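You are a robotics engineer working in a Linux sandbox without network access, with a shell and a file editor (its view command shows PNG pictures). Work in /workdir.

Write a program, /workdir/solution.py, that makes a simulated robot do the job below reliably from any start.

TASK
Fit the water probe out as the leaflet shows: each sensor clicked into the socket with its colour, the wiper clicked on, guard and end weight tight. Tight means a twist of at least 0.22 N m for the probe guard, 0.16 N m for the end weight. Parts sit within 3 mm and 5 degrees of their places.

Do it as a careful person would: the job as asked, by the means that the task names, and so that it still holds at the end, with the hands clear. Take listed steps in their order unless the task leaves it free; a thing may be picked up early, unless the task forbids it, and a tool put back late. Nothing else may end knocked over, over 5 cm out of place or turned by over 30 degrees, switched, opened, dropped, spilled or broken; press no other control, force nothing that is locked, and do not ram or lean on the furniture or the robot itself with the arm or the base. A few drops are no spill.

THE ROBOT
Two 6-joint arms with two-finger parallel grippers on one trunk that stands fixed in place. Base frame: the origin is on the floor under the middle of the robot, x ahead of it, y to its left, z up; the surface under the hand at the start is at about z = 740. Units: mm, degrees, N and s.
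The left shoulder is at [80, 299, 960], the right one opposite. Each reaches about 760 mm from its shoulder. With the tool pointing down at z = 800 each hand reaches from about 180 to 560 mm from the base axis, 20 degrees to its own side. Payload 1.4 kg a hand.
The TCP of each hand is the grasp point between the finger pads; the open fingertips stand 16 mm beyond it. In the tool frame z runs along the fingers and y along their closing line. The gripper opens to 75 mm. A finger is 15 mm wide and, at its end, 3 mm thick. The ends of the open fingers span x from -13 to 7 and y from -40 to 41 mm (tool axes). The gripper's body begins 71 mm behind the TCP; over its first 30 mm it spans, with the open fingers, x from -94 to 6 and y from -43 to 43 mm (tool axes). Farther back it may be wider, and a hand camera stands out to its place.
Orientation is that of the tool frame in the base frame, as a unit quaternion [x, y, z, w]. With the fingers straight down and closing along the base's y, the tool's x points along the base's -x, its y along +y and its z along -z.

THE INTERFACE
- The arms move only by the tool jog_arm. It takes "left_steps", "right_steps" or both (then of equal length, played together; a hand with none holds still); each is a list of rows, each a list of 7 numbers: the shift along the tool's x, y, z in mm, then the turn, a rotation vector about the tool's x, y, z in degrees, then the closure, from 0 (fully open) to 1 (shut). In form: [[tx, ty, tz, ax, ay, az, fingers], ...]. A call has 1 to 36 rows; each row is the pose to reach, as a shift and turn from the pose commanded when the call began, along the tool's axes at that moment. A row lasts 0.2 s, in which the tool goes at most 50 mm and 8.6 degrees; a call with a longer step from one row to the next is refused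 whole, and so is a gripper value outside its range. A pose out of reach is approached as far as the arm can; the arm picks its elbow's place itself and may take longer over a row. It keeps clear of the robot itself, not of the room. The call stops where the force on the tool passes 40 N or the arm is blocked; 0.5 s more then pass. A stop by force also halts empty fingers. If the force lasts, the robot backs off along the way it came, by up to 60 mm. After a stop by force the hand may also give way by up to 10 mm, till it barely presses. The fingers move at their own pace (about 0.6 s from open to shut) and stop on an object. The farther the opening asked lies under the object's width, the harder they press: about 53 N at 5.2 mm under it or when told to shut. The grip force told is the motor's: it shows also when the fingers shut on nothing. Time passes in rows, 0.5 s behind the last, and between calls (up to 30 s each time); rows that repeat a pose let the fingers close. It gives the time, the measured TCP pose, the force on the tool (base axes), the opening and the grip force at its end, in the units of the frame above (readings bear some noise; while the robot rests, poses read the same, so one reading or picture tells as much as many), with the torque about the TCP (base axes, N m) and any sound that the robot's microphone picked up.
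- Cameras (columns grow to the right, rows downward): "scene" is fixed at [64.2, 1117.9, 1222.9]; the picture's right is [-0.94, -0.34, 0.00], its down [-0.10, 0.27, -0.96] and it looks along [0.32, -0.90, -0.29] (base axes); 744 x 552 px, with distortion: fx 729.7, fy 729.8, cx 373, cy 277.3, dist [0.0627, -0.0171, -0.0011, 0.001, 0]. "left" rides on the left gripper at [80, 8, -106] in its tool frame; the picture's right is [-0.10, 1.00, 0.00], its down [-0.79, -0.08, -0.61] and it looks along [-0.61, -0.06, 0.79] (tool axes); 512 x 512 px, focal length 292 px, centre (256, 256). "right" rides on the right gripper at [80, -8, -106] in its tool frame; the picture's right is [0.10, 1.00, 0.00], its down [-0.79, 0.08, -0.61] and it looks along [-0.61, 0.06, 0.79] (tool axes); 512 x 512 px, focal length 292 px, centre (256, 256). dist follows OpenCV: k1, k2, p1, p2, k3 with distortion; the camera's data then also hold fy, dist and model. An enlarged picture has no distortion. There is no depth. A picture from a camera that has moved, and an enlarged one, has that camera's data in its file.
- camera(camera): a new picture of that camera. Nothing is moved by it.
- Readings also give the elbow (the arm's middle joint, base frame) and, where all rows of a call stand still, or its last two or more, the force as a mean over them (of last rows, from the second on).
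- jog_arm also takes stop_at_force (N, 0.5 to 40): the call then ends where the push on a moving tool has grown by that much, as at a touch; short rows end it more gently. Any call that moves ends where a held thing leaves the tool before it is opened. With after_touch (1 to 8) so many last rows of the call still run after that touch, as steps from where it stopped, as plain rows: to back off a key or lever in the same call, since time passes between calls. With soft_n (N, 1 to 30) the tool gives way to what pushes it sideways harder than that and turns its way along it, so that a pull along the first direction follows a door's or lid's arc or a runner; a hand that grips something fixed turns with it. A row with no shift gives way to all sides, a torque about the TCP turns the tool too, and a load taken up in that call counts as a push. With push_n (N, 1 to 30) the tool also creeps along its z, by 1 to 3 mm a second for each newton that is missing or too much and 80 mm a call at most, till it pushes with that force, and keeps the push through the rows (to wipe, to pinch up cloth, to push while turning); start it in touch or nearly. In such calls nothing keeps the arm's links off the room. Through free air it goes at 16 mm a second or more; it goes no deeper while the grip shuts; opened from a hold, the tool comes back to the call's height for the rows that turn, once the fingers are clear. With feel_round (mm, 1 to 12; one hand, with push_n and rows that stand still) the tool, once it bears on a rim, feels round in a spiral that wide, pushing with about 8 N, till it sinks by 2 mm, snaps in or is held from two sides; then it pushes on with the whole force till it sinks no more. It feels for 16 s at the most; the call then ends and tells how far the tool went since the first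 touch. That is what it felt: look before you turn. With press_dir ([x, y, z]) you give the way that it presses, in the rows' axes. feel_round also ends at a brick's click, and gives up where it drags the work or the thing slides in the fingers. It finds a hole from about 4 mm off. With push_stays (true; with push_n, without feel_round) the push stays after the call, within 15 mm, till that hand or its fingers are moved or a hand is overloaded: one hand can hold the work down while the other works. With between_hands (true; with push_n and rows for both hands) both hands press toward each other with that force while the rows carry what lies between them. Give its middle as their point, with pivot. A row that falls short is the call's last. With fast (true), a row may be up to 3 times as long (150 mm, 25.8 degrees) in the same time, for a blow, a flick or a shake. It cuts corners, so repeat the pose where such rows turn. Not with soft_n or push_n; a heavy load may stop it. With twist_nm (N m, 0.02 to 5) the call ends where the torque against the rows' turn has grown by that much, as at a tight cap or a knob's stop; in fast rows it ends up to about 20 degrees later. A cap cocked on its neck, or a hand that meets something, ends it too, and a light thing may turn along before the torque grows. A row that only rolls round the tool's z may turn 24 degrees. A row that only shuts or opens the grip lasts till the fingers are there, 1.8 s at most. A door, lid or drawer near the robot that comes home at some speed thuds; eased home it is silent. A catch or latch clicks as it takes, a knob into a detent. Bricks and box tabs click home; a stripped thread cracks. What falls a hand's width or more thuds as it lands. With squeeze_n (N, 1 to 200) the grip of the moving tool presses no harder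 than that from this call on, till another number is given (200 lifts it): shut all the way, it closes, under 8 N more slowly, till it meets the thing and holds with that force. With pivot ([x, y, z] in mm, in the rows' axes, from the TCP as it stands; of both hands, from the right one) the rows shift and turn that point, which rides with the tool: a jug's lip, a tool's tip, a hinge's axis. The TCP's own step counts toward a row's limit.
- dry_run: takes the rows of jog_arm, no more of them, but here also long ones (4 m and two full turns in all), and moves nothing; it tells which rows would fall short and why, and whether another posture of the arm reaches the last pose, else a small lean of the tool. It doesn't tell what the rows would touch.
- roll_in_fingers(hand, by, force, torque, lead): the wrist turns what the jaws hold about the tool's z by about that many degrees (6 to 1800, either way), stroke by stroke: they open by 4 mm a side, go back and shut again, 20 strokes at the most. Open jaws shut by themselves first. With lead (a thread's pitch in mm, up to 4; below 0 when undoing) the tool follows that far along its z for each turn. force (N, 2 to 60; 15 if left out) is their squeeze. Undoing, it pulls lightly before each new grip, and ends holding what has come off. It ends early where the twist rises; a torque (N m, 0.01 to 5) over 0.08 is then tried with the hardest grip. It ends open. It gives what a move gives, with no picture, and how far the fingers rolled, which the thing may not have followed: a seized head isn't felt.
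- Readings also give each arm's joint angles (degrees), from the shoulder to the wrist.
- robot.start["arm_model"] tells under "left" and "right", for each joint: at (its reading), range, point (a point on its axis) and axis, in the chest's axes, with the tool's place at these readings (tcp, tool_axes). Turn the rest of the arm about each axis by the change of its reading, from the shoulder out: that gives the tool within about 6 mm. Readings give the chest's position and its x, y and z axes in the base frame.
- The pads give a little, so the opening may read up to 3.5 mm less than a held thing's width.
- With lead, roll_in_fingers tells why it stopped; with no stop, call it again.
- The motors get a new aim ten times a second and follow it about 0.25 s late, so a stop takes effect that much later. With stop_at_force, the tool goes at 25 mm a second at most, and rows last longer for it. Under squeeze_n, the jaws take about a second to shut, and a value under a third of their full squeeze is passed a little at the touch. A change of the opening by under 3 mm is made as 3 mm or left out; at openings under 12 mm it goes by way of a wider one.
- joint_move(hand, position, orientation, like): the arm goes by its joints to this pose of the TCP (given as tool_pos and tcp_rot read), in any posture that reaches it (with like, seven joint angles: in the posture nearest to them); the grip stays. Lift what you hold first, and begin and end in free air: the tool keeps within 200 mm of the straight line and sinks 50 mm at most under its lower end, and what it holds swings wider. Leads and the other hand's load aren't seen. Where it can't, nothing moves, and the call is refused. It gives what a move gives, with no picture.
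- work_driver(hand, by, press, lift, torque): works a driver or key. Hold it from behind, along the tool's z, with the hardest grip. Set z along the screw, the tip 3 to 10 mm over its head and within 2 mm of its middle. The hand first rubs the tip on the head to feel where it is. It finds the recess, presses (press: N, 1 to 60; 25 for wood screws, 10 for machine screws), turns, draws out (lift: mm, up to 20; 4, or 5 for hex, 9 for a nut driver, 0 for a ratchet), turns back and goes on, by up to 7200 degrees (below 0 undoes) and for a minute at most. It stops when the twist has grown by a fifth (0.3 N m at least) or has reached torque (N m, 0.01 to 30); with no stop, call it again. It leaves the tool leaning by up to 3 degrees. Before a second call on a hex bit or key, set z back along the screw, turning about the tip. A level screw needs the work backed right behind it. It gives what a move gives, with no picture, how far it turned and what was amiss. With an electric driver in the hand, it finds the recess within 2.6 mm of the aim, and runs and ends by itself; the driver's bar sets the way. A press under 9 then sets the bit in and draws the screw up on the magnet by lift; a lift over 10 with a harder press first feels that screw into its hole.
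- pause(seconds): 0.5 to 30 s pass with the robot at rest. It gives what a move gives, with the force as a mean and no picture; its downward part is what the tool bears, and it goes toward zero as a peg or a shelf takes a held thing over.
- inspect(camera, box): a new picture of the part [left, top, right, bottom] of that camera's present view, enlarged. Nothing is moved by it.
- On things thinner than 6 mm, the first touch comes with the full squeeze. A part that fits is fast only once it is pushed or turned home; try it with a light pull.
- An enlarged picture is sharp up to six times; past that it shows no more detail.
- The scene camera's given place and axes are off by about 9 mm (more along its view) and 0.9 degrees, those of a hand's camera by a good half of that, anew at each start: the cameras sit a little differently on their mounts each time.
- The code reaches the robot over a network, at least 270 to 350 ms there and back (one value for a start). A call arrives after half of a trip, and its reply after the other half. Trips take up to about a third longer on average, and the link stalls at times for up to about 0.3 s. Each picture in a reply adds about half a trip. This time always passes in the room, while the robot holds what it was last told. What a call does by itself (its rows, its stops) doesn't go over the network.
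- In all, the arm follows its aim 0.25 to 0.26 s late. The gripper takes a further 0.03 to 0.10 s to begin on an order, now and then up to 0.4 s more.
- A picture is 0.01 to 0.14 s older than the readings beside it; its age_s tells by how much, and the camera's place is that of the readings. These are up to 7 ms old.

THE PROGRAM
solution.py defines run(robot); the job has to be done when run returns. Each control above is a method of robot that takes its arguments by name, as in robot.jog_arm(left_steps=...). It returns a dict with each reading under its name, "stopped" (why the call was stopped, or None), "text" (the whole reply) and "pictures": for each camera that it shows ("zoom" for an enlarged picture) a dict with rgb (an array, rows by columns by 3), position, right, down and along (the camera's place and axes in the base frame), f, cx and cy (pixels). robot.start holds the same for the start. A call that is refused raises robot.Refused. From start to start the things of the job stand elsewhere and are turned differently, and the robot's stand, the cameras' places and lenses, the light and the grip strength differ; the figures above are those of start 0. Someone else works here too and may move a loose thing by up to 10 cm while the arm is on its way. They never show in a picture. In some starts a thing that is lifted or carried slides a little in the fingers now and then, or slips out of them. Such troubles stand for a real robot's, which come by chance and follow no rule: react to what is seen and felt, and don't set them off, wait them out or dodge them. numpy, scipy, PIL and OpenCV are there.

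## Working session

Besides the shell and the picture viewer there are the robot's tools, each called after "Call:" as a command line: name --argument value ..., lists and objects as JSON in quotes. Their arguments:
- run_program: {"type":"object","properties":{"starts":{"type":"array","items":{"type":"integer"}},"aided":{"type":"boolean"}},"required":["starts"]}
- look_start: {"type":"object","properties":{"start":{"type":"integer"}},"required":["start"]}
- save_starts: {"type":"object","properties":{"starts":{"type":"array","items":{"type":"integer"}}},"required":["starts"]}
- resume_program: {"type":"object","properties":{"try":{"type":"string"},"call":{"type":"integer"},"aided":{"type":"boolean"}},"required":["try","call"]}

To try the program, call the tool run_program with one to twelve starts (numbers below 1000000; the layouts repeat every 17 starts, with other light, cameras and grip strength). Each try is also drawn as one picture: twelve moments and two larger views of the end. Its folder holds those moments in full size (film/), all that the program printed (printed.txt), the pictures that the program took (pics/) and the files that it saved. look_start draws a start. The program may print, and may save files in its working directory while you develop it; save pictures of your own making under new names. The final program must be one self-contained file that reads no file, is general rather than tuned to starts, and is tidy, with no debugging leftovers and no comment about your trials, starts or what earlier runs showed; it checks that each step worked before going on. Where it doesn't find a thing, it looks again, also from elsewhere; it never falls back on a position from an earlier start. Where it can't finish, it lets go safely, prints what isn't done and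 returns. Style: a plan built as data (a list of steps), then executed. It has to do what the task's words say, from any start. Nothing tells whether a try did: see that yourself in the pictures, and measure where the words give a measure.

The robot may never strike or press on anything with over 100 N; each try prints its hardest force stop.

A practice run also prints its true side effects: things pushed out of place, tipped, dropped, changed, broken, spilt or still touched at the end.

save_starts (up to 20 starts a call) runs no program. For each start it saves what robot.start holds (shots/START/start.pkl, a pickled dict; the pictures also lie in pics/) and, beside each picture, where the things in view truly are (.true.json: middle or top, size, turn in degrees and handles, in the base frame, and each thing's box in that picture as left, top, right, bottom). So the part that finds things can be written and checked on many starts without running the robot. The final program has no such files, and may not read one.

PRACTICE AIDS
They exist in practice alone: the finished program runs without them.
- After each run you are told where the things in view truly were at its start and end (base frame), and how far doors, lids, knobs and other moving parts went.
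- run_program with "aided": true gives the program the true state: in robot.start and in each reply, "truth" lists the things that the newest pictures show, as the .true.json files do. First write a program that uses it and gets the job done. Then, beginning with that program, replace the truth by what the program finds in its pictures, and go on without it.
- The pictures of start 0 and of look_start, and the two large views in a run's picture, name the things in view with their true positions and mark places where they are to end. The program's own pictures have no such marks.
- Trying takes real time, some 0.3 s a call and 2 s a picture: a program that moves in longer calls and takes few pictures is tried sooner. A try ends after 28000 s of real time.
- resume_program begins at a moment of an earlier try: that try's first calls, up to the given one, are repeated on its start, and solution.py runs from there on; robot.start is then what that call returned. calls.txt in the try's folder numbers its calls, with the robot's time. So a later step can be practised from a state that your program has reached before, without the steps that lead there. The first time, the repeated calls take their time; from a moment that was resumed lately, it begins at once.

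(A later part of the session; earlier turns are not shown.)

```bash
cd /workdir && ls && wc -l src/*.py && cat mk.sh sh.sh sy.sh && cat devhooks.py expb.py
```

```text
__pycache__
cal_fing.py
cal_guard.py
cal_holder.py
cal_plug.py
cal_probe.py
calib.py
dev.py
devhooks.py
exp1.py
exp10.py
exp11.py
exp12.py
exp2.py
exp3.py
exp4.py
exp5.py
exp6.py
exp7.py
exp8.py
exp9.py
exp_base.py
expb.py
expc.py
lib0.py
mk.sh
mont.py
pics
runs
sh.sh
shots
solution.py
src
start0
sy.sh
t_det.py
t_det2.py
t_kin.py
t_kin2.py
t_plan.py
t_stiff.py
tmp
  111 src/a_geom.py
  168 src/b_shapes.py
  113 src/c_parts.py
  263 src/d_vision.py
  210 src/e_arm.py
  101 src/f_room.py
   75 src/g_kit.py
  150 src/h_look.py
   55 src/i_plan.py
   86 src/j_handle.py
 1332 total
#!/bin/bash
# mk.sh upto exp.py
cd /workdir; cat src/[a-$1]_*.py devhooks.py expb.py $2 > solution.py; python3 -m py_compile solution.py
#!/bin/bash
# sh.sh [cols size glob]: log of the newest run, and a montage of its debug pictures
cd /workdir; r=$(ls -d runs/* | tail -1); sed -E 's/ +/ /g; s/\[ /[/g; s/ \]/]/g' $r/say.txt | grep -E "${4:-.}" | cut -c1-175
python3 mont.py /tmp/o.png ${1:-4} ${2:-340} $r/dbg/${3:-*}.jpg
#!/bin/bash
# sy.sh run [pattern]: non-motion lines
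grep -v '^\[[0-9]*\]   [lr] t' /workdir/runs/$1/say.txt | grep -E "${2:-.}" | cut -c1-${3:-170}

# ---- development hooks (not part of the final program)
import pickle, os, sys, time as _time, traceback
np.set_printoptions(precision=2,suppress=True,linewidth=220)
_say=open('say.txt','a',buffering=1); LOG=[]; CALLS=[]; _N=[0]; _LAST={}
def say(*a): print(f'[{_N[0]}]',*a,file=_say)
_call0=Link.call
def _call(self,control,**arguments):
    try: r=_call0(self,control,**arguments)
    except Exception as e:
        say('REFUSED',control,e); raise
    _N[0]+=1
    CALLS.append(dict(n=_N[0],control=control,args=arguments,reply={k:v for k,v in r.items() if k not in('pictures','arm_model')},aims=[x.as_read(x.aim) for x in self.hands]))
    if 'truth' in r: _LAST['truth']={t['name']:t for t in r['truth']}
    if control in('jog_arm','pause','joint_move','roll_in_fingers'):
        h=[x for x in self.hands if x.name+'_steps' in arguments or arguments.get('hand')==x.name]
        extra=[l for l in r['text'].split('\n') if not l.startswith(('left_','right_','chest','t:','left joints','right joints'))]
        for x in h[:2] or self.hands[:1]:
            rows=arguments.get(x.name+'_steps'); e=''
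            if rows:
                g=x.truly(x.as_read(x.aim)@pose(rows[-1][:3],rotation(rows[-1][3:6]))); e=f"n{len(rows)} err {x.tool[:3,3]-g[:3,3]} {rotvec_of(x.tool@inv(g))}"
            say(f"  {x.name[0]} t{r['t']} {x.tool[:3,3]} {e} F{r[x.name+'_wrist_force']} T{r[x.name+'_wrist_torque']} gap {x.gap}/{r[x.name+'_finger_force']}",{k:(np.round(v,2).tolist()) for k,v in arguments.items() if not k.endswith('_steps') and k!='hand'} or '',' | '.join(extra))
    return r
Link.call=_call
def dump(tag,view,bodies=(),g=0.7):
    im=(255*(view.rgb/255.)**g).astype(np.uint8)
    cols=[(255,0,255),(0,255,255),(255,255,0),(255,128,0),(0,255,0),(255,255,255),(255,0,0)]
    for k,b in enumerate(bodies):
        for p in view.outline(b,bodies)[1]: cv2.circle(im,(int(p[0]*8+.5),int(p[1]*8+.5)),5,cols[k%7],-1,cv2.LINE_AA,3)
    cv2.putText(im,f'{_N[0]} {tag}',(4,16),0,0.5,(255,255,0),1)
    os.makedirs('dbg',exist_ok=True); cv2.imwrite(f'dbg/{_N[0]:04d}_{tag}.jpg',im[...,::-1],[1,88])
def keep(tag,view,**kw):
    LOG.append(dict(tag=tag,n=_N[0],rgb=view.rgb,pose=view.pose.copy(),f=view.f,centre=view.centre,**kw))
def save_log(): pickle.dump(LOG,open('log.pkl','wb')); pickle.dump(CALLS,open('calls.pkl','wb'))
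class _P(pickle.Pickler):
    def persistent_id(self,o):
        if o is _LAST.get('robot'): return 'robot'
        if (isinstance(o,type) or type(o).__name__=='function') and globals().get(o.__name__) is o: return 'g:'+o.__name__
class _U(pickle.Unpickler):
    def persistent_load(self,p): return _LAST['robot'] if p=='robot' else globals()[p[2:]]
def checkpoint(robot,obj,tag=''):
    _LAST['robot']=robot; os.makedirs('ck',exist_ok=True)
    _P(open(f'ck/{_N[0]}.pkl','wb')).dump(obj); say('CHECKPOINT',_N[0],tag)
def restore(robot,run,n):
    _LAST['robot']=robot; _N[0]=n
    return _U(open(f'/workdir/runs/{run}/ck/{n}.pkl','rb')).load()

TN={'bumper ring':'bumper ring','green sensor':'green oxygen sensor','blue sensor':'blue acidity sensor','yellow sensor':'yellow turbidity sensor','red sensor':'red conductivity sensor','wiper shaft':'wiper shaft','wiper brush':'wiper brush','probe guard':'probe guard','end weight':'end weight','sensor holder':'sensor holder','leaflet':'probe leaflet'}
def from_truth(T):
    out={}
    for n,tn in TN.items():
        if tn not in T: continue
        t=T[tn]; c=vec(*t['centre'])
        if n==GUARD and t['tilt']>45: at=pointing(c-66*heading(t['yaw']),heading(t['yaw']))
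        else: at=upright((c[0],c[1],t['foot_top_z'][0]),t['yaw'])
        out[n]=Body(KINDS[n].shape,at)
    return out

def begin(robot,run,n,cls):
    B=restore(robot,run,n); B.__class__=cls
    for k,b in B.things.items():
        if k in KINDS and k!=PROBE: b.shape=KINDS[k].shape
    return B
def rel(h,P):
    r=inv(P)@h.tool@h.held; return np.r_[r[:3,3],np.degrees(r[:2,2])].round(2)
def heard(B): return [l for l in B.link.reading['text'].split('\n') if not l.startswith(('left','right','chest','t:','stops so'))]
```

```bash
cd /workdir && cat src/a_geom.py src/b_shapes.py src/c_parts.py
```

```text
import copy
import functools

import cv2
import numpy as np
from scipy.linalg import block_diag
from scipy.optimize import least_squares
from scipy.sparse.csgraph import dijkstra
from scipy.spatial import ConvexHull
from scipy.spatial.transform import Rotation

# ------------------------------------------------------------------ geometry
# A pose is a 4 x 4 matrix; lengths are in mm and angles in degrees.

EX, EY, UP = np.eye(3)


def vec(*values):
    return np.array(values, float)


def norm(v):
    return float(np.linalg.norm(v))


def unit(v):
    return np.asarray(v, float) / max(norm(v), 1e-9)


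def heading(azimuth):
    return vec(np.cos(np.radians(azimuth)), np.sin(np.radians(azimuth)), 0)


def azimuth_of(v):
    return float(np.degrees(np.arctan2(v[1], v[0])))


def wrap(angle):
    return (angle + 180) % 360 - 180


def angle_between(a, b):
    return float(np.degrees(np.arccos(np.clip(unit(a) @ unit(b), -1, 1))))


def rotation(rotvec):
    return cv2.Rodrigues(np.radians(np.asarray(rotvec, float)))[0]


def rotvec_of(matrix):
    return Rotation.from_matrix(matrix[:3, :3]).as_rotvec(degrees=True)


def swing(a, b):
    """The smallest turn that takes direction a to direction b, as a rotation vector."""
    axis = np.cross(a, b)
    if norm(axis) < 1e-6:
        axis = np.cross(a, EX if abs(unit(a)[0]) < 0.9 else EY)
    return unit(axis) * angle_between(a, b)


def pose(position=(0, 0, 0), axes=np.eye(3)):
    result = np.eye(4)
    result[:3, :3], result[:3, 3] = axes, position
    return result


def inv(p):
    return pose(-p[:3, :3].T @ p[:3, 3], p[:3, :3].T)


def apply(p, points):
    return np.asarray(points, float) @ p[:3, :3].T + p[:3, 3]


def shifted(p, shift):
    return pose(shift) @ p


def turned(p, rotvec, about):
    r = rotation(rotvec)
    return pose(about - r @ about, r) @ p


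def along(p, z):
    """The point at height z on the z axis of a pose."""
    return p[:3, 3] + z * p[:3, 2]


def line_of(a, b, stride, turn):
    """Poses from a (left out) to b, in steps of no more than stride (mm) and turn (degrees)."""
    shift, rotvec = b[:3, 3] - a[:3, 3], rotvec_of(b @ inv(a))
    count = max(1, int(np.ceil(max(norm(shift) / stride, norm(rotvec) / turn))))
    return [pose(a[:3, 3] + share * shift, rotation(share * rotvec) @ a[:3, :3])
            for share in np.arange(1, count + 1) / count]


def upright(position, azimuth=0):
    return pose(position, rotation(UP * azimuth))


def pointing(position, axis):
    return pose(position, rotation(swing(UP, axis)))


def pitched(position, azimuth, pitch):
    """A tool pose with a level closing line, the fingers raised from straight down toward the azimuth."""
    z = heading(azimuth) * np.sin(np.radians(pitch)) - UP * np.cos(np.radians(pitch))
    y = heading(azimuth + 90)
    return pose(position, np.column_stack([np.cross(y, z), y, z]))


# ------------------------------------------------------------------ shapes
# A shape holds the edges that a camera can see of a thing and the solids that hide or block.
# An edge's cue is the colour that its inner side has more of; without a cue any contrast counts.

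NO_CUE = np.zeros(3)


class Tube:
    """A cylinder along z, hollow if it has a bore."""

    def __init__(self, radius, low, high, at=(0, 0), bore=0):
        self.radius, self.low, self.high, self.at, self.bore = radius, low, high, vec(*at), bore

    def _span(self, start, step, radius):
        p, d = start[:2] - self.at, step[:, :2]
        a = np.maximum((d * d).sum(1), 1e-9)
        b = d @ p / a
        half = np.sqrt(np.maximum(b * b - (p @ p - radius ** 2) / a, 0))
        return -b - half, -b + half

    def hides(self, eye, points, margin):
        step = points - eye
        dz = np.where(abs(step[:, 2]) < 1e-6, 1e-6, step[:, 2])
        ends = np.sort([(self.low - margin - eye[2]) / dz, (self.high + margin - eye[2]) / dz], axis=0)
        enter, leave = self._span(eye, step, self.radius + margin)
        enter, leave = np.maximum(np.maximum(enter, ends[0]), 0), np.minimum(np.minimum(leave, ends[1]), 1)
        if not self.bore:
            return enter < leave
        bore_in, bore_out = self._span(eye, step, self.bore - margin)
        return (enter < leave) & ((enter < bore_in) | (leave > bore_out))

    def distance(self, points):
        r = np.linalg.norm(points[:, :2] - self.at, axis=1)
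        r = np.maximum(r - self.radius, self.bore - r if self.bore else -np.inf)
        z = np.maximum(self.low - points[:, 2], points[:, 2] - self.high)
        return np.hypot(np.maximum(r, 0), np.maximum(z, 0)) + np.minimum(np.maximum(r, z), 0)

    def skin(self):
        return [vec(*self.at, z) + self.radius * heading(azimuth)
                for z in np.linspace(self.low, self.high, 2 + int((self.high - self.low) / 16))
                for azimuth in range(0, 360, 30 if self.radius > 10 else 90)]


class Hull:
    """The convex hull of some corners."""

    def __init__(self, corners):
        self.corners = np.array(corners, float)
        self.planes = np.unique(ConvexHull(self.corners).equations.round(6), axis=0)

    def hides(self, eye, points, margin):
        height = self.planes[:, :3] @ eye + self.planes[:, 3] - margin
        rate = (points - eye) @ self.planes[:, :3].T
        rate = np.where(abs(rate) < 1e-9, 1e-9, rate)
        cross = -height / rate
        return np.where(rate < 0, cross, 0).max(1).clip(0) < np.where(rate > 0, cross, 1).min(1).clip(None, 1)

    def distance(self, points):
        return (points @ self.planes[:, :3].T + self.planes[:, 3]).max(1)

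    def skin(self):
        return self.corners


def box(xs, ys, zs):
    return Hull([(x, y, z) for x in xs for y in ys for z in zs])


class Shape:
    def __init__(self, spacing=1.5):
        self.spacing, self.solids, self.flanks, self.fixed = spacing, [], [], []

    def _shares(self, length, fewest):
        count = max(fewest, int(length / self.spacing))
        return (np.arange(count) + 0.5) / count

    def solid(self, solid):
        self.solids.append(solid)
        return self

    def flank(self, radius, low, high, cue=NO_CUE, at=(0, 0)):
        """The two outlines of a cylinder."""
        self.flanks.append((radius, low + (high - low) * self._shares(high - low, 3), vec(*at), cue))
        return self

    def circle(self, radius, z, cue=NO_CUE, inner=(-1, 0), at=(0, 0), facing=0):
        """inner: the (radial, axial) way to the cue's side; facing: 1 for the near half only, -1 for the far."""
        angle = 2 * np.pi * self._shares(2 * np.pi * radius, 20)
        out = np.column_stack([np.cos(angle), np.sin(angle), 0 * angle])
        self.fixed.append(np.column_stack([vec(*at, z) + radius * out, np.cross(UP, out),
                                           inner[0] * out + inner[1] * UP, 0 * out + cue, facing * out]))
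        return self

    def line(self, a, b, cue=NO_CUE, inner=UP):
        a, b = vec(*a), vec(*b)
        share = self._shares(norm(b - a) / 2, 3)[:, None]
        self.fixed.append(np.hstack([a + share * (b - a), 0 * share + np.r_[unit(b - a), inner, cue, 0, 0, 0]]))
        return self

    def rectangle(self, xs, ys, z, cue=NO_CUE, middle=(0, 0, 0)):
        corners = [vec(xs[0], ys[0], z), vec(xs[1], ys[0], z), vec(xs[1], ys[1], z), vec(xs[0], ys[1], z)]
        for a, b in zip(corners, corners[1:] + corners[:1]):
            self.line(a, b, cue, unit(middle - (a + b) / 2))
        return self

    def block(self, xs, ys, zs, cue):
        middle = np.mean([xs, ys, zs], axis=1)
        for x in xs:
            for y in ys:
                self.line((x, y, zs[0]), (x, y, zs[1]), cue, unit(middle - (x, y, middle[2])))
        return self.rectangle(xs, ys, zs[0], cue, middle).rectangle(xs, ys, zs[1], cue, middle).solid(box(xs, ys, zs))

    def hides(self, eye, points, margin):
        hidden = np.zeros(len(points), bool)
        for solid in self.solids:
            hidden |= solid.hides(eye, points, margin)
        return hidden

    def distance(self, points):
        return np.min([solid.distance(points) for solid in self.solids], axis=0)

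    @functools.cache
    def skin(self):
        return np.vstack([solid.skin() for solid in self.solids])

    def edges(self, eye):
        """Rows of point, tangent, way to the inner side and cue, and which of them the eye sees."""
        rows = list(self.fixed)
        for radius, heights, at, cue in self.flanks:
            offset = vec(*(eye[:2] - at), 0)
            spread = np.degrees(np.arccos(min(radius / max(norm(offset), 1e-6), 1)))
            for side in (-spread, spread):
                out = heading(azimuth_of(offset) + side)
                row = np.tile(np.r_[vec(*at, 0) + radius * out, UP, -out, cue, 0, 0, 0], (len(heights), 1))
                row[:, 2] = heights
                rows.append(row)
        rows = np.vstack(rows)
        facing = ((eye - rows[:, :3]) * rows[:, 12:]).sum(1) >= 0
        return rows[:, :12], facing & ~self.hides(eye, rows[:, :3], -0.05)



class Group(Shape):
    """Shapes that are fixed to each other, each given with its pose."""

    def __init__(self, *members):
        self.members = members

    def hides(self, eye, points, margin):
        return np.any([shape.hides(apply(inv(at), eye), apply(inv(at), points), margin)
                       for shape, at in self.members], axis=0)

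    def distance(self, points):
        return np.min([shape.distance(apply(inv(at), points)) for shape, at in self.members], axis=0)

    @functools.cache
    def skin(self):
        return np.vstack([apply(at, shape.skin()) for shape, at in self.members])

    def edges(self, eye):
        parts = []
        for shape, at in self.members:
            rows, seen = shape.edges(apply(inv(at), eye))
            turn = at[:3, :3].T
            parts.append(np.hstack([apply(at, rows[:, :3]), rows[:, 3:6] @ turn, rows[:, 6:9] @ turn, rows[:, 9:]])[seen])
        rows = np.vstack(parts)
        return rows, ~self.hides(eye, rows[:, :3], -0.35)

# ------------------------------------------------------------------ the kit
# Every part has its origin at the foot of its axis, with z up as it is fitted.

TABLE = 740.0
CUES = {"red": unit((2, -1, -1)), "blue": unit((-1, -0.15, 1.15)), "yellow": unit((1, 0.7, -1.7)),
        "green": unit((-1.2, 1.6, -0.4)), "orange": unit((1, 0, -1))}
DARK, LIGHT = unit((-1, -1, -1)), unit((1, 1, 1))
COLOURS = ("blue", "red", "green", "yellow")
PROBE_HEIGHT = 110.0
SOCKETS = {colour: 16.6 * heading(45 + 90 * k)[:2] for k, colour in enumerate(COLOURS)}
HOLDER_SLOTS = (-94, -58, -22, 14, 50, 90)


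def probe_shape(turned_parts=True):
    """The probe in its clamp; the origin is the middle of the face with the sockets."""
    shape = Shape()
    shape.flank(24.5, -23, -12, DARK).circle(24.55, -0.15, DARK, facing=-1).solid(Tube(24.5, -25, -0.3))
    shape.circle(24.5, -25.05, CUES["blue"], (1, -1), facing=1)
    shape.flank(29, -63, -27, CUES["blue"]).circle(29, -64.4, CUES["blue"], (-1, 1), facing=1)
    shape.flank(37.1, -100, -66).circle(37.1, -100.7, facing=1)
    shape.solid(Tube(29, -64.4, -25)).solid(Tube(37.1, -100.7, -64.4))
    if turned_parts:
        for colour, at in SOCKETS.items():
            shape.circle(7.77, 0, CUES[colour], (-1, 0), at).circle(4.8, 0, CUES[colour], (1, 0), at)
        shape.rectangle((-69.3, 69.3), (-49.7, 49.7), -100.7)
        shape.solid(box((-69.3, 69.3), (-49.7, 49.7), (-110, -100.7))).solid(box((-25, 12), (-58, -30), (-95, -64)))
    return shape


def holder_shape():
    return Shape().block((-115, 115), (-28, 28), (0, 25.7), NO_CUE)


def leaflet_shape():
    """A card that leans back along its y."""
    shape = Shape(4).line((-210, -95, 3), (210, -95, 3), LIGHT).line((-210, 45, 265), (210, 45, 265))
    for x in (-210, 210):
        shape.line((x, -95, 3), (x, 45, 265))
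    return shape.solid(Hull([(x, y, z) for x in (-209, 209) for y, z in ((-94, 0), (96, 0), (46, 264))]))


def plug_shape():
    """The brass plug at the foot of a sensor or of the wiper shaft."""
    shape = Shape(1.0).flank(3.83, 2, 11.5, CUES["yellow"]).circle(3.72, 0.8, CUES["yellow"], (-1, 1), facing=1)
    return shape.circle(6, 12, inner=(-1, 1), facing=1).solid(Tube(3.7, 0.8, 12))


def sensor_shape(colour):
    shape, cue = plug_shape(), CUES[colour]
    shape.flank(6, 13, 34).flank(5.92, 35, 69, cue).circle(5.92, 34.3, cue, (-1, 1), facing=1)
    if colour in ("green", "yellow"):
        shape.circle(5.92, 69.7, cue, (0, -1), facing=1).flank(6, 70, 75).solid(Tube(5.9, 69, 78))
    else:
        shape.circle(5.92, 69.4, cue, (-1, -1), facing=-1).solid(Tube(4.2, 69, 78))
    return shape.solid(Tube(5.9, 12, 69))


def shaft_shape():
    shape = plug_shape().flank(6, 13, 92).circle(6, 94, facing=-1).flank(3, 95, 100)
    return shape.solid(Tube(5.95, 12, 94)).solid(Tube(3, 94, 102))


def brush_shape():
    """A hub with an arm along x, under which the bristles hang."""
    shape = Shape(1.0).flank(7.05, 15.5, 26).circle(7.05, 14.7, inner=(-1, 1), facing=1)
    shape.circle(6.2, 28, facing=-1).solid(Tube(7.05, 14.7, 27.4))
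    for y in (-4, 4):
        shape.line((8, y, 25), (21, y, 25)).line((21, y, 17), (21, y, 25))
    for y in (-2, 2):
        for x in (10, 20.5):
            shape.line((x, y, 1), (x, y, 16), DARK, np.sign(15 - x) * EX)
    return shape.solid(box((0, 21), (-4, 4), (17, 25))).solid(box((10, 20.5), (-2, 2), (0, 17)))


def ring_shape():
    shape, cue = Shape(), CUES["orange"]
    shape.flank(30, 1, 10, cue).circle(30, 0, cue, (-1, 1), facing=1).circle(30, 11, cue, (-1, -1), facing=-1)
    shape.circle(25.3, 1, cue, (1, 1), facing=-1).circle(25.3, 9.9, cue, (1, -1), facing=1)
    return shape.solid(Tube(30, 0, 11, bore=26.5))


def guard_shape():
    """Two bands joined by bars; the top one is the longer and has the narrower bore."""
    shape = Shape().solid(Tube(28.9, 0, 100, bore=25)).solid(Tube(28.9, 100, 132, bore=21))
    for low, high in ((0, 26), (100, 132)):
        shape.flank(28.9, low + 1, high - 1, DARK)
        shape.circle(28.9, low, DARK, (-1, 1)).circle(28.9, high, DARK, (-1, -1))
    return shape


def weight_shape():
    shape = Shape().flank(27.5, 9.5, 17.5).circle(27.5, 8.6, inner=(-1, 1)).circle(27.5, 18.3, facing=-1)
    shape.circle(25.4, 21).circle(19.9, 1.5)
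    return shape.solid(Tube(27.5, 8.6, 18.3)).solid(Tube(25.4, 18.3, 21)).solid(Tube(19.9, 1.5, 8.6))


def finger_shape(gap):
    """The gripper in the tool frame."""
    shape = Shape(0.6)
    for side in (-1, 1):
        def at(*points):
            return [(x, side * (gap / 2 + y), z) for x, y, z in points]
        shape.line(*at((5.8, 3.22, 13), (5.8, 6.31, -4)), DARK, -side * EY)
        shape.line(*at((6, 6.79, -10), (5.8, 17.79, -36)), DARK, -side * EY)
        shape.line(*at((-7.8, -0.3, 12), (-46, 2.05, -30)), DARK, side * EY)
        shape.line(*at((4.9, 0.6, 15.75), (6.5, 2, 14.06)), DARK, -UP)
        tip = [(x, y, 16) for x in (6, -7) for y in (0, 2.8)]
        knee = [(x, y, -9) for x in (6, -27) for y in (0.5, 6.8)]
        root = [(x, y, -62) for x in (6, -75) for y in (2, 28)]
        shape.solid(Hull(at(*tip, *knee))).solid(Hull(at(*knee, *root)))
    return shape.solid(box((-94, 6), (-45, 45), (-101, -62)))
```

```bash
cd /workdir && cat src/d_vision.py src/e_arm.py
```

```text
# ------------------------------------------------------------------ fitting shapes to pictures

class Body:
    """A shape at a pose. slack gives how far a fit may shift (mm) and turn (degrees) it, as a
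    6 x 6 covariance in base axes; a body without slack stays where it is."""

    def __init__(self, shape, at, slack=None):
        self.shape, self.pose, self.slack = shape, at.copy(), slack


def slack(shift, turn, axes=np.eye(3)):
    both = np.kron(np.eye(2), axes)
    return both @ np.diag(np.r_[np.ones(3) * shift, np.ones(3) * turn] ** 2) @ both.T


def sample(image, pixels):
    at = pixels.astype(np.float32)
    return cv2.remap(image, at[..., 0], at[..., 1], cv2.INTER_LINEAR, borderMode=cv2.BORDER_REPLICATE)


class View:
    """A picture without distortion, with the camera's pose and the bodies that may hide things in it."""

    def __init__(self, picture):
        self.f, self.centre = picture["f"], vec(picture["cx"], picture["cy"]) - 0.5
        rgb = np.ascontiguousarray(picture["rgb"], np.uint8)
        if picture.get("dist") is not None:
            ideal = np.array([[self.f, 0, self.centre[0]], [0, self.f, self.centre[1]], [0, 0, 1]])
            real = ideal.copy()
            real[1, 1] = picture.get("fy", self.f)
            rgb = cv2.undistort(rgb, real, vec(*picture["dist"]), None, ideal)
        axes = np.column_stack([picture["right"], picture["down"], picture["along"]])
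        self.pose = pose(picture["position"], Rotation.from_matrix(axes).as_matrix())
        self.rgb, self.size = rgb, vec(rgb.shape[1], rgb.shape[0])
        self.tone = np.sqrt(rgb.astype(np.float32) + 4) * 12
        self.blockers, self.slack, self._blurred = [], None, {}

    @property
    def eye(self):
        return self.pose[:3, 3]

    def blurred(self, sigma):
        sigma = max(round(sigma * 2) / 2, 0.8)
        if sigma not in self._blurred:
            self._blurred[sigma] = cv2.GaussianBlur(self.tone, (0, 0), sigma)
        return self._blurred[sigma]

    def paint(self, cue):
        """For each pixel, from 0 to 1, whether it has the cue's colour, taking the table's as neutral."""
        tint = self.rgb / np.median(self.rgb[::4, ::4].reshape(-1, 3), axis=0).clip(20)
        level = tint.mean(2)
        if cue is DARK:
            return np.clip((0.78 - level) / 0.2, 0, 1).astype(np.float32)
        chroma = (tint - level[..., None]) / (level[..., None] + 0.15)
        amount = chroma @ cue
        pure = amount > 0.88 * np.linalg.norm(chroma, axis=2)
        return (pure * np.clip((amount - 0.15) / 0.15, 0, 1)).astype(np.float32)

    def depth(self, points):
        return (np.asarray(points) - self.eye) @ self.pose[:3, 2]

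    def project(self, points):
        local = apply(inv(self.pose), points)
        return self.centre + self.f * local[..., :2] / np.maximum(local[..., 2:], 1)

    def contains(self, pixels, border=3):
        return ((pixels > border) & (pixels < self.size - 1 - border)).all(-1)

    def ray(self, pixel):
        return unit(self.pose[:3, :3] @ np.r_[(pixel - self.centre) / self.f, 1])

    def on_level(self, pixel, z):
        ray = self.ray(pixel)
        return self.eye + ray * (z - self.eye[2]) / min(ray[2], -1e-3)

    def hidden(self, points, bodies=()):
        hidden = np.zeros(len(points), bool)
        for body in [*self.blockers, *bodies]:
            back = inv(body.pose)
            hidden |= body.shape.hides(apply(back, self.eye), apply(back, points), 0.6)
        return hidden

    def outline(self, body, others=(), whole=False):
        """The body's visible edge points: place, pixel, the picture's direction to the inner side, and cue.
        whole keeps those too that are outside the picture or behind other things."""
        rows, seen = body.shape.edges(apply(inv(body.pose), self.eye))
        rows = rows[seen]
        points, axes = apply(body.pose, rows[:, :3]), body.pose[:3, :3]
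        pixels = self.project(points)
        tangent = self.project(points + 0.1 * rows[:, 3:6] @ axes.T) - pixels
        inner = self.project(points + 0.1 * rows[:, 6:9] @ axes.T) - pixels
        length = np.maximum(np.linalg.norm(tangent, axis=1, keepdims=True), 1e-9)
        normal = tangent[:, ::-1] * [1, -1] / length
        normal *= np.where((normal * inner).sum(1, keepdims=True) < 0, -1, 1)
        depth = self.depth(points)
        keep = (depth > 20) & (length[:, 0] * depth > 0.015 * self.f)
        if not whole:
            keep &= self.contains(pixels) & ~self.hidden(points, [other for other in others if other is not body])
        return points[keep], pixels[keep], normal[keep], rows[keep, 9:]

    def contrast(self, pixels, normal, cues, reach):
        """How strong an edge there is at each offset along each normal."""
        step = max(0.5, reach / 12)
        offsets = np.arange(-np.ceil(reach / step) - 2, np.ceil(reach / step) + 3) * step
        sigma = max(step, 0.8)
        grid = pixels[:, None] + offsets[None, :, None] * normal[:, None]
        profile = np.mean([sample(self.blurred(sigma), grid + aside * normal[:, None, ::-1] * [1, -1])
                           for aside in (-2 * sigma, 0, 2 * sigma)], axis=0)
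        slope = (profile[:, 2:] - profile[:, :-2]) * (1.25 * np.hypot(sigma, 0.8) / step)
        strength = np.where(cues.any(1)[:, None], np.einsum("nkc,nc->nk", slope, cues).clip(0),
                            np.linalg.norm(slope, axis=2))
        return offsets[1:-1], strength

    def match(self, pixels, normal, cues, reach):
        """The offset of the likeliest edge along each normal, and how far it can be trusted."""
        offsets, strength = self.contrast(pixels, normal, cues, reach)
        before, here, after = strength[:, :-2], strength[:, 1:-1], strength[:, 2:]
        trust = np.where((here > before) & (here >= after), here ** 2 / (here ** 2 + 14 ** 2), 0)
        best = (trust * np.exp(-0.7 * (offsets[1:-1] / reach) ** 2)).argmax(1)
        pick = np.arange(len(best)), best
        bend = np.minimum(before[pick] - 2 * here[pick] + after[pick], -1e-6)
        fine = np.clip(0.5 * (before[pick] - after[pick]) / bend, -0.5, 0.5)
        return offsets[1:-1][best] + fine * (offsets[1] - offsets[0]), trust[pick]

    def agreement(self, body, others=(), within=0.5):
        """The share of the body's outline that the picture shows, and the number of points tried."""
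        points, pixels, normal, cues = self.outline(body, others)
        if len(points) < 8:
            return 0.0, len(points)
        reach = max(1.2, within * self.f / np.median(self.depth(points)))
        offset, trust = self.match(pixels, normal, cues, 1.5 * reach)
        return float(np.mean((abs(offset) < reach) & (trust > 0.2))), len(points)


def nudged(at, change):
    return shifted(turned(at, change[3:], at[:3, 3]), change[:3])


def fit(views, bodies, reaches=(3, 2, 1.2, 0.7, 0.5, 0.4)):
    """Moves the bodies and views that have slack till the outlines lie on the pictures' edges.
    Each round looks for edges within the next reach (mm). Returns their covariances."""
    free = [thing for thing in [*bodies, *views] if thing.slack is not None]
    slot = {id(thing): slice(6 * k, 6 * k + 6) for k, thing in enumerate(free)}
    prior = block_diag(*[np.linalg.inv(thing.slack) for thing in free])
    moved, normal_matrix = np.zeros(len(prior)), prior
    for reach in reaches:
        rows, offsets, trusts, scales = [], [], [], []
        for view in views:
            for body in bodies:
                points, pixels, normal, cues = view.outline(body, bodies)
                if len(points) < 4:
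                    continue
                depth = view.depth(points)
                span = max(2.0, reach * view.f / np.median(depth))
                offset, trust = view.match(pixels, normal, cues, span)
                slant = -(normal * (pixels - view.centre)).sum(1) / view.f
                pull = np.column_stack([normal, slant]) @ view.pose[:3, :3].T * (view.f / depth)[:, None]
                row = np.zeros((len(points), len(prior)))
                for thing, sign in ((body, 1), (view, -1)):
                    if id(thing) in slot:
                        lever = np.radians(np.cross(points - thing.pose[:3, 3], pull))
                        row[:, slot[id(thing)]] = sign * np.hstack([pull, lever])
                rows.append(row), offsets.append(offset), trusts.append(trust), scales.append(0 * trust + span)
        if not rows:
            break
        rows, offsets, trusts, scales = (np.concatenate(part) for part in (rows, offsets, trusts, scales))
        change = np.zeros(len(prior))
        for width in (1.0, 0.6, 0.35, 0.25, 0.2):
            weight = trusts / (1 + ((offsets - rows @ change) / (width * scales)) ** 2) ** 2 / (0.4 * scales) ** 2
            normal_matrix = prior + rows.T @ (rows * weight[:, None])
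            change = np.linalg.solve(normal_matrix, rows.T @ (weight * offsets) - prior @ moved)
        moved += change
        for thing in free:
            thing.pose = nudged(thing.pose, change[slot[id(thing)]])
    spread = np.linalg.inv(normal_matrix)
    return [spread[slot[id(thing)], slot[id(thing)]] for thing in free]


def slide(view, body, radius, others=()):
    """The sideways shift of the body, within radius (mm), at which its outline suits the picture best."""
    points, pixels, normal, cues = view.outline(body, others)
    if len(points) < 8:
        return np.zeros(3)
    depth = np.median(view.depth(points))
    span = radius * view.f / depth
    step = max(1.0, span / 28)
    shifts = np.mgrid[-28:29, -28:29].reshape(2, -1).T * span / 28
    some = slice(None, None, 1 + len(points) // 160)
    scores = edge_score(view, pixels[None, some] + shifts[:, None], normal[None, some], cues[some], step).mean(1)
    best = shifts[(scores * np.exp(-0.15 * (shifts ** 2).sum(1) / span ** 2)).argmax()]
    return view.pose[:3, :2] @ best * depth / view.f


def edge_score(view, pixels, normal, cues, sigma):
    """The edge strength, from 0 to 1, for each trial (first axis) under each of its points (second axis)."""
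    sigma = max(sigma, 1.0)
    sides = [sample(view.blurred(sigma), pixels + 1.5 * sigma * aside)
             for aside in (normal, -normal, normal[..., ::-1] * [1, -1], normal[..., ::-1] * [-1, 1])]
    across, lengthwise = sides[0] - sides[1], sides[2] - sides[3]
    strength = np.where(cues.any(-1), (across * cues).sum(-1), np.linalg.norm(across, axis=-1))
    strength = (strength - np.linalg.norm(lengthwise, axis=-1)).clip(0)
    return strength / (strength + 12) * view.contains(pixels)


def settle(view, body, radius, others=(), depths=(0,)):
    """Finds the body within radius (mm) of its pose, trying each of the depths. Returns the agreement."""
    fixed = [Body(other.shape, other.pose) for other in others]
    ray = unit(body.pose[:3, 3] - view.eye)
    trials = []
    for depth in depths:
        trial = Body(body.shape, shifted(body.pose, depth * ray), body.slack)
        trial.pose = shifted(trial.pose, slide(view, trial, radius, fixed))
        seen = copy.copy(view)
        seen.blockers = view.blockers + fixed
        fit([seen], [trial], [r for r in (4, 3, 2.2, 1.5, 1, 0.7, 0.5, 0.4) if r < max(1.6, radius / 3)])
        trials.append((view.agreement(trial, fixed)[0], trial.pose))
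    score, body.pose = max(trials, key=lambda trial: trial[0])
    return score



def scan(view, shape, rests, middle, radius, grain, cue=None, count=3):
    """The likeliest poses, with their scores, of a shape that lies on the table within radius (mm) of middle,
    in one of the rest poses. With a cue, only the outline of the patches of that colour counts."""
    cell = 12 * grain
    steps = np.arange(-np.ceil(radius / cell - 0.5), np.ceil(radius / cell - 0.5) + 1) * cell
    shifts = np.array([(x, y, 0) for x in range(-6, 6) for y in range(-6, 6)]) * grain
    paint = None if cue is None else cv2.GaussianBlur(view.paint(cue), (0, 0), 0.3 * grain * view.f / 500)
    found = []
    for spot in (vec(middle[0] + x, middle[1] + y, 0) for x in steps for y in steps
                 if np.hypot(x, y) < radius + cell / 2):
        centre = spot + UP * TABLE
        scale = view.f / max(view.depth(centre), 1)
        if view.depth(centre) < 60 or not view.contains(view.project(centre), -cell * scale):
            continue
        for rest in rests:
            at = shifted(rest, spot)
            points, _, normal, cues = view.outline(Body(shape, at), whole=True)
            chosen = np.ones(len(points), bool) if cue is None or cue is DARK else cues @ cue > 0.99
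            if cue is DARK:
                beyond = view.eye + 3 * (points - 3 * normal @ view.pose[:3, :2].T - view.eye)
                chosen &= ~shape.hides(apply(inv(at), view.eye), apply(inv(at), beyond), 0)
            chosen = np.flatnonzero(chosen)[::1 + chosen.sum() // 56]
            if len(chosen) < 8:
                continue
            trials = view.project(points[chosen] + shifts[:, None])
            if cue is None:
                values = edge_score(view, trials, normal[None, chosen], cues[chosen], 0.5 * grain * scale)
            else:
                aside = 0.6 * grain * scale * normal[chosen]
                inner = sample(paint, trials + aside) * view.contains(trials)
                if inner.max() < 0.3:
                    break
                values = inner - sample(paint, trials - aside) * view.contains(trials)
            best = values.mean(1).argmax()
            shown = ~view.hidden(points[chosen] + shifts[best])
            found.append((float((values[best] * shown).mean()), shifted(at, shifts[best])))
    best = []
    for score, at in sorted(found, key=lambda trial: -trial[0]):
        if len(best) < count and all(norm(at[:3, 3] - other[:3, 3]) > 4 * grain for _, other in best):
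            best.append((score, at))
    return best

# ------------------------------------------------------------------ arms

UPPER_ARM, FOREARM, WRIST_LINK = 264.0, 252.2, 74.0
WRIST_IN_TOOL = vec(-44, 0, -166)
STIFFNESS = vec(6, 6.9, 6, 0.35, 0.25, 0.16)
OFFSET_SPREAD = vec(0.3, 0.8, 1, 2.5, 2.5, 2.5, 10, 10)


def arm_base(side):
    return vec(60, 300 * side, 960)


def arm_posture(side, tools, offsets=np.zeros(6)):
    """For each tool pose, how many degrees the joints keep from their limits (below 0: out of reach),
    and the places of shoulder, elbow, wrist pitch joint and wrist."""
    def dot(a, b):
        return (a * b).sum(1)

    tools = np.reshape(tools, (-1, 4, 4))
    wrist, fingers = tools[:, :3, :3] @ WRIST_IN_TOOL + tools[:, :3, 3], tools[:, :3, 2]
    out = (wrist - arm_base(side)) * (1, 1, 0)
    out /= np.linalg.norm(out, axis=1, keepdims=True)
    across = np.cross(UP, out)
    yaw = np.arcsin(dot(fingers, across).clip(-0.9999, 0.9999))
    link = (fingers - np.sin(yaw)[:, None] * across) / np.cos(yaw)[:, None]
    level_x = np.cross(across, link)
    roll = np.arctan2(dot(np.cross(level_x, tools[:, :3, 0]), fingers), dot(level_x, tools[:, :3, 0]))
    shoulder, joint = arm_base(side) + 20 * out, wrist - WRIST_LINK * link
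    span, rise = dot(joint - shoulder, out), (joint - shoulder)[:, 2]
    cosine = (span ** 2 + rise ** 2 - UPPER_ARM ** 2 - FOREARM ** 2) / (2 * UPPER_ARM * FOREARM)
    bend = np.arccos(cosine.clip(-1, 1))
    lean = np.arctan2(span, rise) - np.arctan2(FOREARM * np.sin(bend), UPPER_ARM + FOREARM * np.cos(bend))
    elbow = shoulder + UPPER_ARM * (out * np.sin(lean)[:, None] + UP * np.cos(lean)[:, None])
    pitch = np.arctan2(dot(link, out), link[:, 2]) - lean - bend
    azimuth, lean, bend, pitch, yaw, roll = np.degrees([np.arctan2(out[:, 1], out[:, 0]), lean, bend, pitch, yaw, roll])
    spare = np.array([120 - abs(azimuth), lean + 45, np.minimum(bend - 12, 150 - bend),
                      88 - abs(wrap(pitch - 13.76)), 80 - abs(yaw), 118 - abs(roll)]) - abs(offsets[:6, None])
    return np.minimum(spare.min(0), 1000 * (1 - cosine) - 12), (shoulder, elbow, joint, wrist)


def joint_lines(side, tool):
    """A point on each joint's axis, and the axes, from the shoulder out."""
    shoulder, elbow, joint, wrist = (place[0] for place in arm_posture(side, tool)[1])
    across = unit(np.cross(UP, shoulder - arm_base(side)))
    return (np.array([arm_base(side), shoulder, elbow, joint, wrist, wrist]),
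            np.array([UP, across, across, across, np.cross(unit(wrist - joint), across), tool[:3, 2]]))


def jacobian(side, tool, point):
    """How a point that rides with the tool shifts (mm) and turns (degrees) for a degree of each joint."""
    places, axes = joint_lines(side, tool)
    return np.hstack([np.radians(np.cross(axes, point - places)), axes]).T


def give(side, tool, force):
    """How the command has to lead the tool (shift and turn) for the soft joints to push with this force."""
    moves = jacobian(side, tool, tool[:3, 3])
    return moves @ (np.degrees(moves[:3].T @ force) / 1000 / STIFFNESS)


class Hand:
    """One arm with its gripper and camera. offsets are what the joints and the base's x and y truly have more
    than they read; mount corrects the camera's place on the fingers; aim is the commanded pose; load names what the
    fingers hold and held is its pose in the tool frame."""

    def __init__(self, link, name):
        self.link, self.name, self.side = link, name, 1 if name == "left" else -1
        self.closure, self.mount, self.offsets = 0.0, np.eye(4), np.zeros(8)
        self.aim, self.sightings, self.load, self.held = self.tool, [], None, None

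    def read(self, key):
        return self.link.reading[f"{self.name}_{key}"]

    @property
    def tool_as_read(self):
        return pose(self.read("tool_pos"), Rotation.from_quat(self.read("tcp_rot")).as_matrix())

    @property
    def tool(self):
        return self.truly(self.tool_as_read)

    def truly(self, tool):
        for place, axis, offset in reversed([*zip(*joint_lines(self.side, tool), self.offsets)]):
            tool = turned(tool, offset * axis, place)
        return shifted(tool, (*self.offsets[6:], 0))

    def as_read(self, tool):
        read = tool
        for _ in range(3):
            read = read @ inv(self.truly(read)) @ tool
        return read

    @property
    def gap(self):
        return self.read("finger_gap")

    @property
    def force(self):
        return vec(*self.read("wrist_force"))

    def send(self, path, **options):
        """One call through these commanded poses. Returns why it ended short, or None."""
        back = inv(self.as_read(self.aim))
        steps = [back @ self.as_read(goal) for goal in path]
        rows = [[float(x) for x in (*step[:3, 3], *rotvec_of(step), self.closure)] for step in steps]
        reply = self.link.call("jog_arm", **{f"{self.name}_steps": rows}, **options)
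        stopped = reply["stopped"] or ("out of reach" if "out of reach" in reply["text"] else None)
        self.aim = self.tool if stopped else path[-1]
        return stopped

    def move(self, *goals, stride=30, turn=7, rest=0, **options):
        """Takes the command through these poses."""
        path = [step for a, b in zip((self.aim, *goals), goals) for step in line_of(a, b, stride, turn)]
        path += path[-1:] * rest
        for first in range(0, len(path), 36):
            stopped = self.send(path[first:first + 36], **options)
            if stopped:
                return stopped
        return None

    def go(self, *goals, **options):
        """Takes the unloaded tool through these poses, making up for how it trails the command."""
        self.aim = self.tool
        return self.move(*goals, **options)

    def set_gap(self, gap, **options):
        self.closure = float(np.clip(1 - gap / 75, 0, 1))
        return self.move(self.aim, rest=1, **options)

    def view(self, around, border=8):
        """A picture from this hand, enlarged to the given points."""
        return self.placed(self.link.zoom(self.name, self.lens(), around, border))

    def wide_view(self):
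        """The half of the picture that the fingers leave free, at twice the detail."""
        width, height = (int(x) for x in self.lens().size)
        halves = [self.link.call("inspect", camera=self.name, box=[left, 0, left + width // 2, height // 2])
                  ["pictures"]["zoom"] for left in (0, width // 2)]
        return self.placed(View({**halves[0], "rgb": np.hstack([half["rgb"] for half in halves])}))

    def placed(self, view):
        view.pose, view.blockers = self.lens().pose, [Body(finger_shape(self.gap), self.tool)]
        return view

    def lens(self):
        """The start picture's camera, put where the camera is now."""
        view = copy.copy(self.link.first_views[self.name])
        view.pose = self.tool @ self.mount @ self.link.first_mounts[self.name]
        return view

    def measure_mount(self):
        """Corrects the camera's place by where it sees the fingers. Returns the agreement."""
        view = self.view(apply(self.tool, [(0, y, z) for y in (-48, 48) for z in (-35, 25)]))
        view.blockers = []
        fingers = Body(finger_shape(self.gap), self.tool, slack(8, 0.3))
        score = settle(view, fingers, 16, depths=(-18, -12, -6, 0, 6, 12, 18))
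        if score > 0.6:
            self.mount = inv(fingers.pose) @ self.tool @ self.mount
        return score


class Link:
    """The robot's interface, with its latest readings."""

    def __init__(self, robot):
        self.robot, self.reading = robot, robot.start
        self.first_views = {name: View(picture) for name, picture in robot.start["pictures"].items()}
        self.hands = [Hand(self, name) for name in ("left", "right")]
        self.first_mounts = {hand.name: inv(hand.tool) @ self.first_views[hand.name].pose for hand in self.hands}

    def call(self, control, **arguments):
        reply = getattr(self.robot, control)(**arguments)
        if "left_tool_pos" in reply:
            self.reading = reply
        return reply

    def reconcile(self, hand, seen):
        """Takes one more sighting of the fixed, upright probe and finds the joint offsets that make all
        sightings agree. Returns the probe's pose."""
        hand.sightings.append((hand.tool_as_read, inv(hand.tool) @ seen))
        probe = upright((*seen[:2, 3], TABLE + PROBE_HEIGHT), azimuth_of(seen[:3, 0]))
        for _ in range(3):
            rows, errors = [], []
            for k, one in enumerate(self.hands):
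                for read, relative in one.sightings:
                    at, row = one.truly(read) @ relative, np.zeros((6, 19))
                    row[:, 8 * k:8 * k + 8] = np.hstack([jacobian(one.side, one.truly(read), at[:3, 3]), np.eye(6, 2)])
                    row[[0, 1, 5], [16, 17, 18]] = -1
                    weight = np.repeat([1, 4], 3) / (0.5 + norm(relative[:3, 3]) / 200)
                    rows.append(weight[:, None] * row)
                    errors.append(weight * np.r_[at[:3, 3] - probe[:3, 3], rotvec_of(at @ inv(probe))])
                rows.append(np.eye(19)[8 * k:8 * k + 8] / OFFSET_SPREAD[:, None])
                errors.append(one.offsets / OFFSET_SPREAD)
            change = np.linalg.lstsq(np.vstack(rows), -np.concatenate(errors), rcond=None)[0]
            probe = nudged(probe, vec(change[16], change[17], 0, 0, 0, change[18]))
            for k, one in enumerate(self.hands):
                one.offsets = one.offsets + change[8 * k:8 * k + 8]
        for one in self.hands:
            one.aim = one.tool
        return probe

    def zoom(self, camera, lens, around, border):
        pixels = lens.project(around).reshape(-1, 2)
        low, high = (np.clip(end, 0, lens.size) for end in (pixels.min(0) - border, pixels.max(0) + border))
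        half = lens.size / 2 * np.clip(((high - low) / lens.size).max(), 1 / 6, 1)
        middle = np.clip((low + high) / 2, half, lens.size - half)
        window = [int(round(x)) for x in (*(middle - half), *(middle + half))]
        return View(self.call("inspect", camera=camera, box=window)["pictures"]["zoom"])
```

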